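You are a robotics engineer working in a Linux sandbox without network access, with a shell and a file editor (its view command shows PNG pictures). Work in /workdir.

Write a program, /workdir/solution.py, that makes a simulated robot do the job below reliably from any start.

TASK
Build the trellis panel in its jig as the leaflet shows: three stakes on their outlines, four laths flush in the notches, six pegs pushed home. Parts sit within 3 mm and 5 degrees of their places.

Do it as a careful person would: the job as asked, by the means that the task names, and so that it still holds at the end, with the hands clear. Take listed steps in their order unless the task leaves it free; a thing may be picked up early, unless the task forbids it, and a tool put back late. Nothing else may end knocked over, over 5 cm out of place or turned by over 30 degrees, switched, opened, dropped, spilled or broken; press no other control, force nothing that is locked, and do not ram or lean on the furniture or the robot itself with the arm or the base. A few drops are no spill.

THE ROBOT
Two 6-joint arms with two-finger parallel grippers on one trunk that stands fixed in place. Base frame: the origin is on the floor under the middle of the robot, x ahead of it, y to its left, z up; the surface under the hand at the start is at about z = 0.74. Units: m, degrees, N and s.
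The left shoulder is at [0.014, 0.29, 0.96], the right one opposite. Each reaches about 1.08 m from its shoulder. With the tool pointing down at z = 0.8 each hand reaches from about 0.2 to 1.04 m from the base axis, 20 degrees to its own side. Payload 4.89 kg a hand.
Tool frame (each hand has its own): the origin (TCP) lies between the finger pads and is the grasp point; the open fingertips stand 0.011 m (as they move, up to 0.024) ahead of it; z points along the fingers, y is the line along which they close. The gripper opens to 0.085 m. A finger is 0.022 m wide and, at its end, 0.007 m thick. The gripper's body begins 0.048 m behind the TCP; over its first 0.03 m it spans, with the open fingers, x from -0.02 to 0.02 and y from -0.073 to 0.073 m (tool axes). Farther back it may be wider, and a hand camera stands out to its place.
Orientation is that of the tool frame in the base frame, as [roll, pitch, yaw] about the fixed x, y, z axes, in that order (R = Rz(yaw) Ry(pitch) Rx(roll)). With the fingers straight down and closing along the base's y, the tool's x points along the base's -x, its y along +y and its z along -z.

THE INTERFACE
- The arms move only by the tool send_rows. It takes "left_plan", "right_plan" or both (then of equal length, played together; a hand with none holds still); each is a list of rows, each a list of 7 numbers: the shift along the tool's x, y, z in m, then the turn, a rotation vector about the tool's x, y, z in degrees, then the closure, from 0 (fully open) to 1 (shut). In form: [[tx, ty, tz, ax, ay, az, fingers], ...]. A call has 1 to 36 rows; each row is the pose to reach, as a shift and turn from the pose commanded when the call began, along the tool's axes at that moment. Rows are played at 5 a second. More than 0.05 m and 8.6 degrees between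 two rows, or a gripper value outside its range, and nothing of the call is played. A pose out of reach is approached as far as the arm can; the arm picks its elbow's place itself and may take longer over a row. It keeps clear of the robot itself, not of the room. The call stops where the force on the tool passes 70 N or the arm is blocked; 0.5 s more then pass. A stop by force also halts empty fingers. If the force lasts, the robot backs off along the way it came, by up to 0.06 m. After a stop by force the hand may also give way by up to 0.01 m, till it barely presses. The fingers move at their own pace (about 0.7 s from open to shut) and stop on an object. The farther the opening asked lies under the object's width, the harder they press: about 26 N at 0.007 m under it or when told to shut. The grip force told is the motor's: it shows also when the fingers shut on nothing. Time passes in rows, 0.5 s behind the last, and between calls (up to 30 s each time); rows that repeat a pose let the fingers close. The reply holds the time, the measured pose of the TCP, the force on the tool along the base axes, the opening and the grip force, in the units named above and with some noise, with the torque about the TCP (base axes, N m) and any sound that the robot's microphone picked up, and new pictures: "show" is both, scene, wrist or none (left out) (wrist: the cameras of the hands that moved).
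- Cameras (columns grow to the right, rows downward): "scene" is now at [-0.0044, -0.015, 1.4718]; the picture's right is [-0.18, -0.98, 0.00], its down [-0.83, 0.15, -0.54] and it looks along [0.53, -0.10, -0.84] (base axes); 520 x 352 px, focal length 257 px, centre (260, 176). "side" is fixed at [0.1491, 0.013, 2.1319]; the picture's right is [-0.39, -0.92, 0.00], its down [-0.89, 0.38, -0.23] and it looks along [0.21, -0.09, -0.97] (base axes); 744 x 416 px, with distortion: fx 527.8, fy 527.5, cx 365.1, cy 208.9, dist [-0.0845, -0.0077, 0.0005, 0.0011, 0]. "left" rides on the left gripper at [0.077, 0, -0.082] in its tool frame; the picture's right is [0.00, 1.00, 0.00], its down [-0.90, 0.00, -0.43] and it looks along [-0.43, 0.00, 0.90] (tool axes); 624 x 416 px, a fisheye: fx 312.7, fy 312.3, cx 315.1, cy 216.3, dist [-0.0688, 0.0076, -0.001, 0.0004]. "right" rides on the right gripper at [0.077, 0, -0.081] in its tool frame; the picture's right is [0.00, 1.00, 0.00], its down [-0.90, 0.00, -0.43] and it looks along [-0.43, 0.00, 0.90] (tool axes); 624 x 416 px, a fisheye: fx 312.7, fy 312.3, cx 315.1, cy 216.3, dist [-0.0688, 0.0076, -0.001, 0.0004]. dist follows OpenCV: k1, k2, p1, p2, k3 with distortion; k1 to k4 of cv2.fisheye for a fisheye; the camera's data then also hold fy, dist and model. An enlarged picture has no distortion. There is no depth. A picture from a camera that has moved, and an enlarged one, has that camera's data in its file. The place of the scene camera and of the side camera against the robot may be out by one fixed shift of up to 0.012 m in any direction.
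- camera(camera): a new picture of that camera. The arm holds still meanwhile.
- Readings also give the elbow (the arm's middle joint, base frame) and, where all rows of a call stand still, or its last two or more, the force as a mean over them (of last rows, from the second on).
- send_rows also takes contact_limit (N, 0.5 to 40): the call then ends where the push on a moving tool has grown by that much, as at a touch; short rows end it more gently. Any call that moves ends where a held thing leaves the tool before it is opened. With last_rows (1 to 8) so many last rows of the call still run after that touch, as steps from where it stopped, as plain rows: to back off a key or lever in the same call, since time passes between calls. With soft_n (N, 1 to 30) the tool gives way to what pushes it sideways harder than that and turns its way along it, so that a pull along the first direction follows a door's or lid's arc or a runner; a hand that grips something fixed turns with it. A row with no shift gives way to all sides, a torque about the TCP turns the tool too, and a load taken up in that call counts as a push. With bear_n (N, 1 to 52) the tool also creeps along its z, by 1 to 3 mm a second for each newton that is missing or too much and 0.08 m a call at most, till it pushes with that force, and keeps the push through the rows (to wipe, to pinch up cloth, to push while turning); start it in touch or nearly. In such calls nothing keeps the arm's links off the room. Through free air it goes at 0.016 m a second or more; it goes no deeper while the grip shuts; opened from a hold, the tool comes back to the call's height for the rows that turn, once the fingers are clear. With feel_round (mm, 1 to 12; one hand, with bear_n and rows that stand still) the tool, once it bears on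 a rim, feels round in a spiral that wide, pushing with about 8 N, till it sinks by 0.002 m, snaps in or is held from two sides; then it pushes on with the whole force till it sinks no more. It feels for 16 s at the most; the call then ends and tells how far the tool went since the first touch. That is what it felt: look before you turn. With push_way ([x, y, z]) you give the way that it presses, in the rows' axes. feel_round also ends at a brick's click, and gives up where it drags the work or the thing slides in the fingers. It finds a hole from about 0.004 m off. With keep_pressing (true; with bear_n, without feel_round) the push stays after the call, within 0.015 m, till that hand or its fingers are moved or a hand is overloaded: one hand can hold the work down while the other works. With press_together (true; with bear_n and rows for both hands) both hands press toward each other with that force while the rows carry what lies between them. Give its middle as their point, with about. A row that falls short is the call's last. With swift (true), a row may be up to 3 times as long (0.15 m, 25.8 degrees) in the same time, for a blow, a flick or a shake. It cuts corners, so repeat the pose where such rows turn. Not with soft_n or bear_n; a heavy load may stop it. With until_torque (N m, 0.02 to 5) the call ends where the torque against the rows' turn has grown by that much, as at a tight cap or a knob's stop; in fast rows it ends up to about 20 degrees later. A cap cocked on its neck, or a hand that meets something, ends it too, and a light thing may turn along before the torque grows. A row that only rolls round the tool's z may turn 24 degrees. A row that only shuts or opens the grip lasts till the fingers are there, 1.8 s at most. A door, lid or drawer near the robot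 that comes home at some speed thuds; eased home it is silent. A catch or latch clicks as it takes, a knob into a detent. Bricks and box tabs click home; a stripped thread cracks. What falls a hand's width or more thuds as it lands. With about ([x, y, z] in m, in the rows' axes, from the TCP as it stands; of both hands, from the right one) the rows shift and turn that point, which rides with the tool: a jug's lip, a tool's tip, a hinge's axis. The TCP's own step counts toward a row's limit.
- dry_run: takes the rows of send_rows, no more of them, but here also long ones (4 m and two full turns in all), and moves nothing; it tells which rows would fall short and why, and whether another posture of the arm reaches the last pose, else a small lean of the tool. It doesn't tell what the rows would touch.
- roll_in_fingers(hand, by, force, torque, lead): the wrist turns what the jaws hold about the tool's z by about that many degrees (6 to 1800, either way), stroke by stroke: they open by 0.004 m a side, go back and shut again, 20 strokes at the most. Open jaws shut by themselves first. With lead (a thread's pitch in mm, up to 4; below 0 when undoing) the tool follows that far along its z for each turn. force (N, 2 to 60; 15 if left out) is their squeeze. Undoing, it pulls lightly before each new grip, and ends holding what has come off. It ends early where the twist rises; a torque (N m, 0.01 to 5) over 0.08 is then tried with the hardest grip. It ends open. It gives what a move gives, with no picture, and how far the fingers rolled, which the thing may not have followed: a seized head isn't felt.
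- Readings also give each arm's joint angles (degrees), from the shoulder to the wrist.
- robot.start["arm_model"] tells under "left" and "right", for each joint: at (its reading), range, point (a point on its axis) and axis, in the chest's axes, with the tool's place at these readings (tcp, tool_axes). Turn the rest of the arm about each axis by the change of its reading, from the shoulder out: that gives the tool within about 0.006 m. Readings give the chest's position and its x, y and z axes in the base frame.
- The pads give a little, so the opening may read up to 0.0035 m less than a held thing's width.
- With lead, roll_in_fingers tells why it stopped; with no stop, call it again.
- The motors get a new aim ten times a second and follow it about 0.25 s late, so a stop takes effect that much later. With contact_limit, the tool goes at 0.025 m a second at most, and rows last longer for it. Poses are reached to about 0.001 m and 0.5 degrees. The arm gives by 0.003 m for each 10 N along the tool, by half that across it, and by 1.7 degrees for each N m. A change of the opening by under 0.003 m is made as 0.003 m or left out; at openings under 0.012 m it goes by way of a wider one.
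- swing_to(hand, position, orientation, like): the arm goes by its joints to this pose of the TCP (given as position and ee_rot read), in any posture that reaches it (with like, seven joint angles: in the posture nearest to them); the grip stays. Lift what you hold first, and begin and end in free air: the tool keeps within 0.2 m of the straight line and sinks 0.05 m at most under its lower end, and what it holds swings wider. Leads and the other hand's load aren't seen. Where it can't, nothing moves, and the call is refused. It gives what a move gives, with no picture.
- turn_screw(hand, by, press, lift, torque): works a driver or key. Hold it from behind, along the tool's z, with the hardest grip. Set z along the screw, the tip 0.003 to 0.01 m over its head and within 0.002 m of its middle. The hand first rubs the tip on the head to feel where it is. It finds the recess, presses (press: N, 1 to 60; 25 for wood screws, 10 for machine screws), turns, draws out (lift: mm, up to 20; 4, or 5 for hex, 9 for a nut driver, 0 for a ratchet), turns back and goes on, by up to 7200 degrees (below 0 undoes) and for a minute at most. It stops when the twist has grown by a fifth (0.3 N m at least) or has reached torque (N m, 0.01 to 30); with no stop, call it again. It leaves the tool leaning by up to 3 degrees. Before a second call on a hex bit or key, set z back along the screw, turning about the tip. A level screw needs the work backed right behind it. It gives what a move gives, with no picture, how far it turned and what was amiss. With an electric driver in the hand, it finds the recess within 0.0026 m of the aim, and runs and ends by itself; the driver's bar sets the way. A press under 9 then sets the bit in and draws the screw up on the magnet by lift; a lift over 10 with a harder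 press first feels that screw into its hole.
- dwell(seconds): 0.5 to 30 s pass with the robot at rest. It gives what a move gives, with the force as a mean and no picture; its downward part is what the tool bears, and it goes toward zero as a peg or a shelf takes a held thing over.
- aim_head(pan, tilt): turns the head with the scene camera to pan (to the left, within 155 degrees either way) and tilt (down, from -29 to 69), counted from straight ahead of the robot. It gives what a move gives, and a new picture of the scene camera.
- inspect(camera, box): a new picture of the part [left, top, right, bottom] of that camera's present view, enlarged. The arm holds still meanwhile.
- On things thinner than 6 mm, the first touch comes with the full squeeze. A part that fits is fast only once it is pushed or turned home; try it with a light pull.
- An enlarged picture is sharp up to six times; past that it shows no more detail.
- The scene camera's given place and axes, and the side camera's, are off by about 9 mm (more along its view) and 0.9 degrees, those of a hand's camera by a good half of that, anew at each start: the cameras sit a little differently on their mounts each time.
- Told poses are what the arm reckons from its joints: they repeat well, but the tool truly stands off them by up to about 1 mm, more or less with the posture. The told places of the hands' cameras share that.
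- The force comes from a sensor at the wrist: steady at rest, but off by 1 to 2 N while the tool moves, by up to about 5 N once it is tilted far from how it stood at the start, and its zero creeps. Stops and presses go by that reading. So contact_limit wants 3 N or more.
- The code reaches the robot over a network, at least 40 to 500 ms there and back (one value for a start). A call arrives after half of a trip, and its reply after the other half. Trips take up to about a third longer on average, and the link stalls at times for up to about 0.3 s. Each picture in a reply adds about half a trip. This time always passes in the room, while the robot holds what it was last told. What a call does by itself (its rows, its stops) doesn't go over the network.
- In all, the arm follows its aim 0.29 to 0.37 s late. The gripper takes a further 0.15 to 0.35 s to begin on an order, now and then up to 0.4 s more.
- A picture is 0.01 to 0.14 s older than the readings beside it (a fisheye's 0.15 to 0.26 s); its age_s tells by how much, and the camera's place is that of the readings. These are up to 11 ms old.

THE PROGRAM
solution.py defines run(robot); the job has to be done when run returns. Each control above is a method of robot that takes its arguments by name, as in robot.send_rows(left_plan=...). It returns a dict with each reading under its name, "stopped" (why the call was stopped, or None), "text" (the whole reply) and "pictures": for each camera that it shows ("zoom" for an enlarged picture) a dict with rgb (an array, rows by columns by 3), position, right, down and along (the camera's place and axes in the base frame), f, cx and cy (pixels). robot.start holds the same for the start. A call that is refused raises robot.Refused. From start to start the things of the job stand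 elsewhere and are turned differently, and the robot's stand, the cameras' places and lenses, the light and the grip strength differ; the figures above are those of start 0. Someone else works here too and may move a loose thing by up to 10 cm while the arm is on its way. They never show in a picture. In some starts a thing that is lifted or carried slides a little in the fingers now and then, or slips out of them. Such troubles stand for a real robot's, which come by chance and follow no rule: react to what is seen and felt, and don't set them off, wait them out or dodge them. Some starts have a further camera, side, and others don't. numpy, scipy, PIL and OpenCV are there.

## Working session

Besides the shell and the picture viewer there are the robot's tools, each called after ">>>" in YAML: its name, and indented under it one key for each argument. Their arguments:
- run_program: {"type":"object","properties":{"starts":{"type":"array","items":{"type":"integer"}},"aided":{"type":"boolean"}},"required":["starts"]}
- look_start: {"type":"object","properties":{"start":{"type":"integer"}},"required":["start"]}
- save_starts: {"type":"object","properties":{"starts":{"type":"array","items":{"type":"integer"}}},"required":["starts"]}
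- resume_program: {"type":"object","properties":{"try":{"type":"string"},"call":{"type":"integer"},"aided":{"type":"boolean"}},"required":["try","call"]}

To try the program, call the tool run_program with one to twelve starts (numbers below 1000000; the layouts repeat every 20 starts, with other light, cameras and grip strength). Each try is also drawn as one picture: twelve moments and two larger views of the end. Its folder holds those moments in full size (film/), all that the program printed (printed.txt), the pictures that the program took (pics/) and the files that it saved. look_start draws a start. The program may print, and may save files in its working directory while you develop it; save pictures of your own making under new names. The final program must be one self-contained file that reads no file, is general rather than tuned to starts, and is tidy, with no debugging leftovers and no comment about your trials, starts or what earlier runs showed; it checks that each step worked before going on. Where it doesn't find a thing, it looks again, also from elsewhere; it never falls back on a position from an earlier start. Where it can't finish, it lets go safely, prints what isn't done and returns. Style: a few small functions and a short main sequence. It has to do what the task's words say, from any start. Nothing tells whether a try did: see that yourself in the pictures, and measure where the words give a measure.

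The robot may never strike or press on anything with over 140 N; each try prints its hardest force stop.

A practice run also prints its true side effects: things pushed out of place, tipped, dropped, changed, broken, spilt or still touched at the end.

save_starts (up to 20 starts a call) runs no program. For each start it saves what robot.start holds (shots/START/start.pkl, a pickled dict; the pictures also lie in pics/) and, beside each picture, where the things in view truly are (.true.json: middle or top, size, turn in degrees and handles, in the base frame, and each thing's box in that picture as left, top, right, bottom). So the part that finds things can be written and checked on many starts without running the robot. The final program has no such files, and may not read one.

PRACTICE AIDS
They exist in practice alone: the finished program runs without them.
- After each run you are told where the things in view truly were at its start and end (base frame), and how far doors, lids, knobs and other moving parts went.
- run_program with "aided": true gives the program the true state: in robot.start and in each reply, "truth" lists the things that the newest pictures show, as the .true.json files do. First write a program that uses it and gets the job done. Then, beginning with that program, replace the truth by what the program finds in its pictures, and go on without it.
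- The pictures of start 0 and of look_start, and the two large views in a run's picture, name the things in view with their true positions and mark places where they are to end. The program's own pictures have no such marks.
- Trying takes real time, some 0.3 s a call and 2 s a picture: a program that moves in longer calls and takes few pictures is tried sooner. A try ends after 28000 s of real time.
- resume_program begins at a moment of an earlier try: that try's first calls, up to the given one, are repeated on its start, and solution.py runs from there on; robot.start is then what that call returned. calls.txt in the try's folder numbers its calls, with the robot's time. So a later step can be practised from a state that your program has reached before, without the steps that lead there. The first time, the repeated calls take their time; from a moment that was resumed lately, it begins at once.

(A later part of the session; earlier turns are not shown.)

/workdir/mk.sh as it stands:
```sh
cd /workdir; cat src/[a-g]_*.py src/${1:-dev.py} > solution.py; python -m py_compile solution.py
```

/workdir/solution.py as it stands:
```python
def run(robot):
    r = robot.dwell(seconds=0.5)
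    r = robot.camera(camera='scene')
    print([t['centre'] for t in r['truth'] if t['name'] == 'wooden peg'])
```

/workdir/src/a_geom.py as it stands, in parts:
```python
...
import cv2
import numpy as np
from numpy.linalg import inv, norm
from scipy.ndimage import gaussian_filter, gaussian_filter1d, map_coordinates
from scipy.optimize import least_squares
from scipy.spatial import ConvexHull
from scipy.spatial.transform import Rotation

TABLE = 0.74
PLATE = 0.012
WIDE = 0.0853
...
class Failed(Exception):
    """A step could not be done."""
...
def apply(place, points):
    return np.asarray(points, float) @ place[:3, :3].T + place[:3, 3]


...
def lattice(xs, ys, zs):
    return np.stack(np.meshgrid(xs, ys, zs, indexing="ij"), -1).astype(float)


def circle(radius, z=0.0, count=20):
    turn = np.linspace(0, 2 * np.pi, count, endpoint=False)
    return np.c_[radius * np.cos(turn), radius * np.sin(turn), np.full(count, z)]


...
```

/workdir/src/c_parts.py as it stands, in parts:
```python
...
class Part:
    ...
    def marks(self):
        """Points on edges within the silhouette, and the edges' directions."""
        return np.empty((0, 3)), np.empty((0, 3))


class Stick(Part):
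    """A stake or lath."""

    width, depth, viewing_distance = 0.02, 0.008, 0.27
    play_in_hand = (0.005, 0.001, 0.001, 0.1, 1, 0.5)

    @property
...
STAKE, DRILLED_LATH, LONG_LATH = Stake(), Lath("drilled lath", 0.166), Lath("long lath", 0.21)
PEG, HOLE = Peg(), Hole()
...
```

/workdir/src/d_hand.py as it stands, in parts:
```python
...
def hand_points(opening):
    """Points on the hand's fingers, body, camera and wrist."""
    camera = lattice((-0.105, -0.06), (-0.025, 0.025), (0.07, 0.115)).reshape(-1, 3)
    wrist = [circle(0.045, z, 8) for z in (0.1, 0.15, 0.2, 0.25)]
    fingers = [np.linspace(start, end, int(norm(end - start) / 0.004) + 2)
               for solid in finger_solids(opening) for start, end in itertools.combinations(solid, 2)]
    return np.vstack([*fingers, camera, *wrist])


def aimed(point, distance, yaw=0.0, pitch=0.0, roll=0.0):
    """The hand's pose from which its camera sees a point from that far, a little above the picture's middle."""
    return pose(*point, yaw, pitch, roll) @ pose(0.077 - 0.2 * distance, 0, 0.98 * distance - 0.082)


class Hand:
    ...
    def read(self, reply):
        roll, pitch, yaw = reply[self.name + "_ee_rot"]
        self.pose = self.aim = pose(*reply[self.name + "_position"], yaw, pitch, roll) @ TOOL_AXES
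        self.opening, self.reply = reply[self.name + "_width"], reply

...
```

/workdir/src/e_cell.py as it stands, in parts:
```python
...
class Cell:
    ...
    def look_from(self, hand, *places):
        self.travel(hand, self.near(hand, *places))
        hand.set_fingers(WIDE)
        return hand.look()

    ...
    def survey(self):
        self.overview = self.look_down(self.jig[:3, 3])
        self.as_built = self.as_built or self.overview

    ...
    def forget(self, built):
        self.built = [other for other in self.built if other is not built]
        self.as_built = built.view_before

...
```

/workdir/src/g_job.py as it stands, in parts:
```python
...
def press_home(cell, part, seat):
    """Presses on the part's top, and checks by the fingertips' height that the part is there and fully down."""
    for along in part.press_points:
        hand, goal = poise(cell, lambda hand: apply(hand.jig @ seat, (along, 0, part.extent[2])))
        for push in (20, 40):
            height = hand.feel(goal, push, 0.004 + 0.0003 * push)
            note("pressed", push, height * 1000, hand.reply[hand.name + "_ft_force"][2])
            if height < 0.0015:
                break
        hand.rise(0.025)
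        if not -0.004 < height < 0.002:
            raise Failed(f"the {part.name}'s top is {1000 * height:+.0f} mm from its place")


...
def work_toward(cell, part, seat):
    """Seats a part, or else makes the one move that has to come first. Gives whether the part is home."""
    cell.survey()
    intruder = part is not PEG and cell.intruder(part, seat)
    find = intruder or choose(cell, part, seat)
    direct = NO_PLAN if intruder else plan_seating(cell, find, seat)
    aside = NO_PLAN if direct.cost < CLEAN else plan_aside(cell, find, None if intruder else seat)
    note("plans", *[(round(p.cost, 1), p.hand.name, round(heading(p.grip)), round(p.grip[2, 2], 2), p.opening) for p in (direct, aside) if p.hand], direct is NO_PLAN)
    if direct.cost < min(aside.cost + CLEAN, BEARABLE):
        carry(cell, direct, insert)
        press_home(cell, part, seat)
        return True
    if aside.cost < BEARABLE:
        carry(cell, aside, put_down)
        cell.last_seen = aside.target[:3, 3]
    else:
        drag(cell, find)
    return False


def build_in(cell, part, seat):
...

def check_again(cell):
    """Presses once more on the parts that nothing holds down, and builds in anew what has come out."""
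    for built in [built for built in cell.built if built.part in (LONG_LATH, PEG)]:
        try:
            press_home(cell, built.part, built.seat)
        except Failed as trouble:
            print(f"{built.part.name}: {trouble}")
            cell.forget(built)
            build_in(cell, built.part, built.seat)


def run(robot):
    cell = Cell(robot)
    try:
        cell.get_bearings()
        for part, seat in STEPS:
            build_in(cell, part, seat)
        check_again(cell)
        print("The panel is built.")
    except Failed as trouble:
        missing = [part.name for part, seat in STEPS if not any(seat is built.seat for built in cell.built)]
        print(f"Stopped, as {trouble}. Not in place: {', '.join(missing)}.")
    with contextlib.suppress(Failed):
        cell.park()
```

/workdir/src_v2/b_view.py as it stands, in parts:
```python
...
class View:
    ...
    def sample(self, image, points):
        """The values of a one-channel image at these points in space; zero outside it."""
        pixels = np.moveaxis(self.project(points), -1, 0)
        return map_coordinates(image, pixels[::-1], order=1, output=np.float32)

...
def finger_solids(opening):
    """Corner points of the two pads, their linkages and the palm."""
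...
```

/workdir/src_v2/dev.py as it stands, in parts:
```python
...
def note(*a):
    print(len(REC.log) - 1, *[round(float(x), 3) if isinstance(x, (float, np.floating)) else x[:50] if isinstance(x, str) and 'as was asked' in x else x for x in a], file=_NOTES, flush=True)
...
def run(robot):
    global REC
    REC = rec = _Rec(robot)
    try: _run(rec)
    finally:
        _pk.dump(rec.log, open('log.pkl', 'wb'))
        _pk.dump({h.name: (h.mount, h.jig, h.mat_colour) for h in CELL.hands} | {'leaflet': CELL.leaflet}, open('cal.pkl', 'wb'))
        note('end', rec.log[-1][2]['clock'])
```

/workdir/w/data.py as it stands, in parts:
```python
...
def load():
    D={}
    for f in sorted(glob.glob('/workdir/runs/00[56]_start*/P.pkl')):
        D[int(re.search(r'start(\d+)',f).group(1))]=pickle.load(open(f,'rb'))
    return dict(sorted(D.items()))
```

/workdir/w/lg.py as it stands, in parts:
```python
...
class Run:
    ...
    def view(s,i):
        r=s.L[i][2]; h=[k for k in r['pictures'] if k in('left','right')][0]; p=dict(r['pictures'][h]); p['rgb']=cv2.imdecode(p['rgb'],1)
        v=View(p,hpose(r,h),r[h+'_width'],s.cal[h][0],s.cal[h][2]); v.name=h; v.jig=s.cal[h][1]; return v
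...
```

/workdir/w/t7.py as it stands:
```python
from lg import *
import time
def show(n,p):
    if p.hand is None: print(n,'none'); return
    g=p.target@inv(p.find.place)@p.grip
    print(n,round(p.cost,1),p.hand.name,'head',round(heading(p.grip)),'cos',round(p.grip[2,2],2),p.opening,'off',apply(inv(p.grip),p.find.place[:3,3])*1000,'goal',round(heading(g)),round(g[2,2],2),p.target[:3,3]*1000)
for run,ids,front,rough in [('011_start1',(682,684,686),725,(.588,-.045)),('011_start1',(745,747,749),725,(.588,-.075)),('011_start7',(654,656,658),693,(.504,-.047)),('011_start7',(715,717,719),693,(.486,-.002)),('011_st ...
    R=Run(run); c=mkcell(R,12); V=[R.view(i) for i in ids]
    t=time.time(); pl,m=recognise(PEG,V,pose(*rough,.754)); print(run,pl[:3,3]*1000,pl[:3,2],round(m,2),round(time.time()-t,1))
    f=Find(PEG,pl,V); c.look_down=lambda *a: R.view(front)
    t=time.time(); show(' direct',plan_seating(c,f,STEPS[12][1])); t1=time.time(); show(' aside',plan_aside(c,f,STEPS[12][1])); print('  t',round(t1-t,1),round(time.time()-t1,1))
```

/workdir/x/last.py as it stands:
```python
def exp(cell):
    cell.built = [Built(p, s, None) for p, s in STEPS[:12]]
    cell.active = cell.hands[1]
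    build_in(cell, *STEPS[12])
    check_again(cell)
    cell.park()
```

```bash
cd /workdir && cat > ed.py <<'E'
def sub(f,a,b,n=1):
    s=open('/workdir/src/'+f).read(); assert s.count(a)>=1,(f,a); assert n==0 or s.count(a)==n,(f,a,s.count(a)); open('/workdir/src/'+f,'w').write(s.replace(a,b))
def cut(f,a,b,new):
    s=open('/workdir/src/'+f).read(); i=s.index(a); j=s.index(b,i) if b else len(s); open('/workdir/src/'+f,'w').write(s[:i]+new+s[j:])
E
python - <<'E'
from ed import *
cut('d_hand.py','    camera = lattice','\n\ndef aimed','''    boxes = [lattice(xs, (-0.025, 0.025), (0.075, 0.135)).reshape(-1, 3) for xs in ((-0.105, -0.06), (0.03, 0.058))]
    edges = [np.linspace(start, end, int(norm(end - start) / 0.004) + 2)
             for solid in finger_solids(opening) + boxes for start, end in itertools.combinations(solid, 2)]
    return np.vstack([*edges, *(circle(0.045, z) for z in (0.08, 0.12, 0.16, 0.2, 0.25, 0.3))])
''')
sub('c_parts.py','''        return np.empty((0, 3)), np.empty((0, 3))
''','''        return np.empty((0, 3)), np.empty((0, 3))

    def shows_at(self, view, place):
        """Whether each stretch of the part's top would fall on the part's colour."""
        length, width, height = self.extent - (0.003, 0.003, 0.002)
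        top = lattice(np.linspace(-length, length, 40), np.linspace(-width, width, 5), [height])
        likeness = view.sample(self.likeness(view), apply(place, top))
        return all(stretch.mean() > 0.7 for stretch in np.array_split(likeness, int(length / 0.013) + 1))
''')
sub('g_job.py','for push in (20, 40):','for push in (8, 20, 40):')
cut('g_job.py','def check_again','def run(robot)','''def come_out(cell):
    """The long laths and pegs that neither look nor feel as if they were still in place."""
    cell.survey()
    aslant = cell.look_from(cell.active, *(aimed(cell.jig[:3, 3], 0.33, 0, 0, roll) for roll in (25, -25)))
    for built in [built for built in cell.built if built.part in (LONG_LATH, PEG)]:
        if not all(built.part.shows_at(view, cell.jig @ built.seat) for view in (cell.overview, aslant)):
            try:
                note("doubt", built.part.name)
                press_home(cell, built.part, built.seat)
            except Failed as trouble:
                print(f"{built.part.name}: {trouble}")
                yield built


def make_good(cell):
    """Checks the finished panel, and builds in anew what has come out."""
    for _ in range(4):
        built = next(come_out(cell), None)
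        if built is None:
            return
        cell.forget(built)
        build_in(cell, built.part, built.seat)
    raise Failed("parts keep coming out")


''')
sub('g_job.py','check_again(cell)','make_good(cell)')
E
sed -i "s/note('end', rec.log\[-1\]\[2\]\['clock'\])/note('end', rec.log[-1][2].get('clock'))/" src/dev.py
sh mk.sh; cd w; python t7.py
```

```text
011_start1 [595.5  -55.76 747.07] [ 0.96 -0.26 -0.  ] 0.81 1.7
 direct none
 aside 5.2 left head 15 cos 1.0 0.035 off [ 10.06  -3.5  -18.51] goal -75 1.0 [527.82   0.   747.31]
  t 0.2 4.4
011_start1 [589.7  -77.64 747.23] [ 0.97 -0.26 -0.01] 0.92 1.6
 direct none
 aside 0.4 left head -15 cos 1.0 0.026 off [  0.    0.  -18.5] goal 75 1.0 [527.82   0.   747.34]
  t 0.3 4.2
011_start7 [503.39 -46.84 746.59] [ 1.    0.01 -0.02] 0.91 1.6
 direct none
 aside 1.2 left head 1 cos 1.0 0.026 off [  0.    0.  -18.5] goal 61 1.0 [477.5    0.   747.39]
  t 0.5 5.1
011_start7 [484.61   1.32 746.6 ] [ 1.    0.02 -0.01] 0.89 1.6
 direct none
 aside 0.2 left head 1 cos 1.0 0.026 off [  0.    0.  -18.5] goal 61 1.0 [477.5    0.   747.33]
  t 0.5 5.3
011_start11 [ 526.23 -220.42  746.54] [-0.08  1.   -0.01] 0.64 1.5
 direct none
 aside 1.2 right head -86 cos 1.0 0.026 off [  7.5   0.  -18.5] goal 94 1.0 [378.11   0.   747.34]
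  t 0.5 5.3
011_start11 [385.79   0.1  746.2 ] [ 1.    0.07 -0.01] 0.96 1.5
 direct none
 aside 0.4 left head 4 cos 1.0 0.026 off [  0.    0.  -18.5] goal -86 1.0 [378.11   0.   747.36]
  t 0.4 4.9
```

```bash
cd /workdir && sed -i 's/check_again/make_good/' x/last.py && python mkres.py 011_start7 649 x/last.py && python -m py_compile solution.py
```

```text
(no output)
```

>>> resume_program:
  try: "011_start7"
  call: 649

```text
start 7: the program ran to its end; ended at 1731 s after 115 calls; force stops 0; side effects: none; picture: runs/017_start7/film.png
truly, at the start (base frame, m): notched stake middle [0.421, -0.132, 0.748], turned -93.0 degrees; notched stake middle [0.49, -0.058, 0.748], turned -90.0 degrees; notched stake middle [0.773, -0.338, 0.748], turned 89.0 degrees; drilled lath middle [0.637, 0.428, 0.748], turned -46.0 degrees; long lath middle [0.645, 0.164, 0.748], turned 5.0 degrees; long lath middle [0.628, 0.276, 0.748], turned -13.0 degrees; drilled lath middle [0.605, 0.21, 0.748], turned 180.0 degrees; wooden peg middle [0.451, -0.498, 0.754], turned -158.0 degrees; wooden peg middle [0.556, -0.046, 0.754], turned 136.0 degrees; wooden peg middle [0.557, -0.156, 0.754], turned 15.0 degrees; wooden peg middle [0.504, -0.374, 0.754], turned 121.0 degrees; wooden peg middle [0.501, -0.307, 0.754], turned -90.0 degrees; wooden peg middle [0.46, -0.372, 0.754], turned -92.0 degrees; peg holder middle [0.615, -0.39, 0.751], turned -90.0 degrees; leaflet middle [0.916, -0.075, 0.873], turned -86.0 degrees; masking tape middle [0.97, 0.36, 0.752], turned -90.0 degrees
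truly, at the end (base frame, m): notched stake middle [0.648, -0.09, 0.76], turned -90.0 degrees; notched stake middle [0.708, -0.09, 0.76], turned -90.0 degrees; notched stake middle [0.588, -0.09, 0.76], turned -90.0 degrees; drilled lath middle [0.648, -0.015, 0.76], turned 0.0 degrees; long lath middle [0.648, -0.165, 0.76], turned 0.0 degrees; long lath middle [0.648, -0.09, 0.76], turned 0.0 degrees; drilled lath middle [0.648, -0.24, 0.76], turned -180.0 degrees; wooden peg middle [0.648, -0.015, 0.767], turned 174.0 degrees; wooden peg middle [0.587, -0.015, 0.767], turned 135.0 degrees; wooden peg middle [0.708, -0.24, 0.767], turned 14.0 degrees; wooden peg middle [0.588, -0.24, 0.767], turned 120.0 degrees; wooden peg middle [0.648, -0.24, 0.767], turned -92.0 degrees; wooden peg middle [0.708, -0.014, 0.767], turned -108.0 degrees; grooved post middle [0.458, 0.785, 0.811], turned 0.0 degrees; grooved post middle [0.532, 0.785, 0.811], turned 90.0 degrees; post holder middle [0.495, 0.825, 0.754], turned -90.0 degrees
```

```bash
cd /workdir; cut -c1-150 $(ls -d runs/*start7 | tail -1)/notes.txt
```

```text
9 examined peg [504.77 -47.   754.  ] [503.26 -46.8  746.91] 1.032 [-1.    0.   -0.02] 0.889
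27 examined peg [ 737.78 -156.17  754.  ] [ 718.64 -147.5   764.31] 13.693 [-1.    0.02 -0.09] 0.128
33 examined peg [737.78 -81.17 754.  ] [721.   -73.33 767.21] 6.332 [-0.99  0.   -0.11] 0.154
43 examined peg [738.89 -95.3  754.  ] [ 718.56 -106.33  764.86] -3.585 [-1.    0.    0.06] 0.208
49 examined peg [551.39 -93.8  754.  ] [ 570.33 -110.69  764.  ] 171.72 [-0.6   0.19  0.78] 0.231
52 plans (np.float64(1.2), 'left', 1, np.float64(1.0), np.float64(0.026)) True
55 hover 1.0
61 grip -0.014 0.014 19.5
78 examined peg [479.01  -3.75 754.  ] [477.4    0.08 746.84] 60.596 [-1.    0.   -0.01] 0.975
78 plans (np.float64(2.3), 'left', 61, np.float64(0.53), np.float64(0.026)) False
83 hover 1.0
89 grip 0.784 0.014 19.7
94 in hand [0.97 1.04 0.39] [-0.68  0.49  0.  ] 0.889
94 hole [-0.39  0.12 -0.01] 1.0
99 lowered [ 4.64 -0.2   7.34]
108 pressed 8 -0.33 0.9
115 end 1730.7
```

```bash
cd /workdir; python - <<'E'
import pickle,numpy as np
L=pickle.load(open('runs/017_start7/log.pkl','rb'))
calls=[{k:v for k,v in L[i][1].items() if k!='show'} for i in range(95,110)]
open('solution.py','w').write(f'''
import numpy as np
CALLS={calls!r}
def run(robot):
    for i,kw in enumerate(CALLS):
        r=robot.send_rows(**kw,show='both')
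        P=sorted((round(t['centre'][0]*1000),round(t['centre'][2]*1000),t['yaw']) for t in r['truth'] if t['name']=='wooden peg' and t['centre'][1]>-0.2)
        print(i+95,kw.get('contact_limit',''),r['left_position'][2],r['left_ft_force'],P)
'''.replace('np.float64',''))
E
```

```text
(no output)
```

>>> resume_program:
  try: "017_start7"
  call: 743
  aided: true

```text
start 7: the program ran to its end; ended at 1718 s after 15 calls; force stops 0; side effects: none; picture: runs/018_start7/film.png
truly, at the start (base frame, m): notched stake middle [0.421, -0.132, 0.748], turned -93.0 degrees; notched stake middle [0.49, -0.058, 0.748], turned -90.0 degrees; notched stake middle [0.773, -0.338, 0.748], turned 89.0 degrees; drilled lath middle [0.637, 0.428, 0.748], turned -46.0 degrees; long lath middle [0.645, 0.164, 0.748], turned 5.0 degrees; long lath middle [0.628, 0.276, 0.748], turned -13.0 degrees; drilled lath middle [0.605, 0.21, 0.748], turned 180.0 degrees; wooden peg middle [0.451, -0.498, 0.754], turned -158.0 degrees; wooden peg middle [0.556, -0.046, 0.754], turned 136.0 degrees; wooden peg middle [0.557, -0.156, 0.754], turned 15.0 degrees; wooden peg middle [0.504, -0.374, 0.754], turned 121.0 degrees; wooden peg middle [0.501, -0.307, 0.754], turned -90.0 degrees; wooden peg middle [0.46, -0.372, 0.754], turned -92.0 degrees; peg holder middle [0.615, -0.39, 0.751], turned -90.0 degrees; leaflet middle [0.916, -0.075, 0.873], turned -86.0 degrees; masking tape middle [0.97, 0.36, 0.752], turned -90.0 degrees
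truly, at the end (base frame, m): notched stake middle [0.648, -0.09, 0.76], turned -90.0 degrees; notched stake middle [0.708, -0.09, 0.76], turned -90.0 degrees; notched stake middle [0.588, -0.09, 0.76], turned -90.0 degrees; drilled lath middle [0.648, -0.015, 0.76], turned 0.0 degrees; long lath middle [0.648, -0.165, 0.76], turned 0.0 degrees; long lath middle [0.648, -0.09, 0.76], turned 0.0 degrees; drilled lath middle [0.648, -0.24, 0.76], turned -180.0 degrees; wooden peg middle [0.648, -0.015, 0.767], turned -159.0 degrees; wooden peg middle [0.587, -0.015, 0.767], turned 136.0 degrees; wooden peg middle [0.708, -0.24, 0.767], turned 14.0 degrees; wooden peg middle [0.588, -0.24, 0.767], turned 120.0 degrees; wooden peg middle [0.648, -0.24, 0.767], turned -92.0 degrees; wooden peg middle [0.708, -0.015, 0.767], turned -94.0 degrees; leaflet middle [0.916, -0.075, 0.873], turned -86.0 degrees; peg holder middle [0.615, -0.39, 0.751], turned -90.0 degrees
95  0.8028 [1.2, -1.3, 1.5] [(587, 786, 134.0), (648, 767, -159.0), (708, 767, -94.0)]
96  0.8029 [1.2, -1.3, 1.6] [(587, 786, 135.0), (648, 767, -159.0), (708, 767, -94.0)]
97  0.803 [1.5, -1.3, 1.6] [(587, 786, 135.0), (648, 767, -159.0), (708, 767, -94.0)]
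98  0.8027 [1.5, -0.9, 1.6] [(587, 786, 135.0), (648, 767, -159.0), (708, 767, -94.0)]
99 6 0.7934 [0.9, -0.5, 2.6] [(587, 776, 135.0), (648, 767, -159.0), (708, 767, -94.0)]
100  0.7932 [0.9, -0.6, 1.5] [(588, 767, 136.0), (648, 767, -159.0), (708, 767, -94.0)]
101  0.8332 [1.4, -1.0, 0.8] [(588, 767, 136.0), (648, 767, -159.0), (708, 767, -94.0)]
102  0.8341 [-0.2, -0.2, -0.4] [(588, 767, 136.0), (648, 767, -159.0), (708, 767, -94.0)]
103  0.8339 [-0.1, -0.2, -0.4] [(588, 767, 136.0), (648, 767, -159.0), (708, 767, -94.0)]
104  0.8193 [0.4, -0.2, -0.4] [(588, 767, 136.0), (648, 767, -159.0), (708, 767, -94.0)]
105  0.8193 [0.5, -0.4, -0.3] [(588, 767, 136.0), (648, 767, -159.0), (708, 767, -94.0)]
106  0.8181 [0.2, -0.5, -0.4] [(588, 767, 136.0), (648, 767, -159.0), (708, 767, -94.0)]
107  0.8193 [0.1, -0.3, -0.3] [(588, 767, 136.0), (648, 767, -159.0), (708, 767, -94.0)]
108 8 0.8036 [0.4, 0.0, 1.4] [(588, 767, 136.0), (648, 767, -159.0), (708, 767, -94.0)]
109  0.8286 [0.1, -0.5, -1.0] [(587, 767, 136.0), (648, 767, -159.0), (708, 767, -94.0)]
```

```bash
cd /workdir && sed -i 's/\*\[(round(p.cost, 1), p.hand.name, round(heading(p.grip)), round(p.grip\[2, 2\], 2), p.opening) for p in (direct, aside) if p.hand\], direct is NO_PLAN/*[f"{k}:{p.cost:.1f},{p.hand.name},{heading(p.grip):.0f},{p.grip[2, 2]:.2f},{p.opening}" for k, p in (("direct", direct), ("aside", aside)) if p.hand]/' src/g_job.py && sh mk.sh && cat > w/sm.py <<'E'
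import sys,glob,re
for d in sorted(glob.glob(f'/workdir/runs/{sys.argv[1]}_start*'),key=lambda d:int(d.split('start')[1])):
    N=[l.rstrip() for l in open(d+'/notes.txt')]
    ev=[l[:110] for l in N if re.search(r'FAILED|!!|drag|doubt',l)]
    nums=lambda l:[float(x) for x in re.findall(r'-?\d+\.\d*',l)]
    big=[l[:80] for l in N if ' in hand' in l and (max(map(abs,nums(l)[:3]))>2.5 or max(map(abs,nums(l)[3:6]))>3 or nums(l)[6]<0.75)]
    hi=[l for l in N if 'pressed' in l and 'pressed 8' not in l]
    print(d.split('/')[-1],N[-1],'aside',sum('aside' in l for l in N),'rub',sum('rubbed' in l for l in N),'ins',sum('lowered' in l for l in N),'exam',sum('examined' in l for l in N),'cal',[nums(l)[4] for l in N if 'calibrated' in l])
    for l in sorted(ev+big+hi,key=lambda l:int(l.split()[0]))[:int(sys.argv[2]) if len(sys.argv)>2 else 8]: print('    ',l)
E
```

```text
(no output)
```

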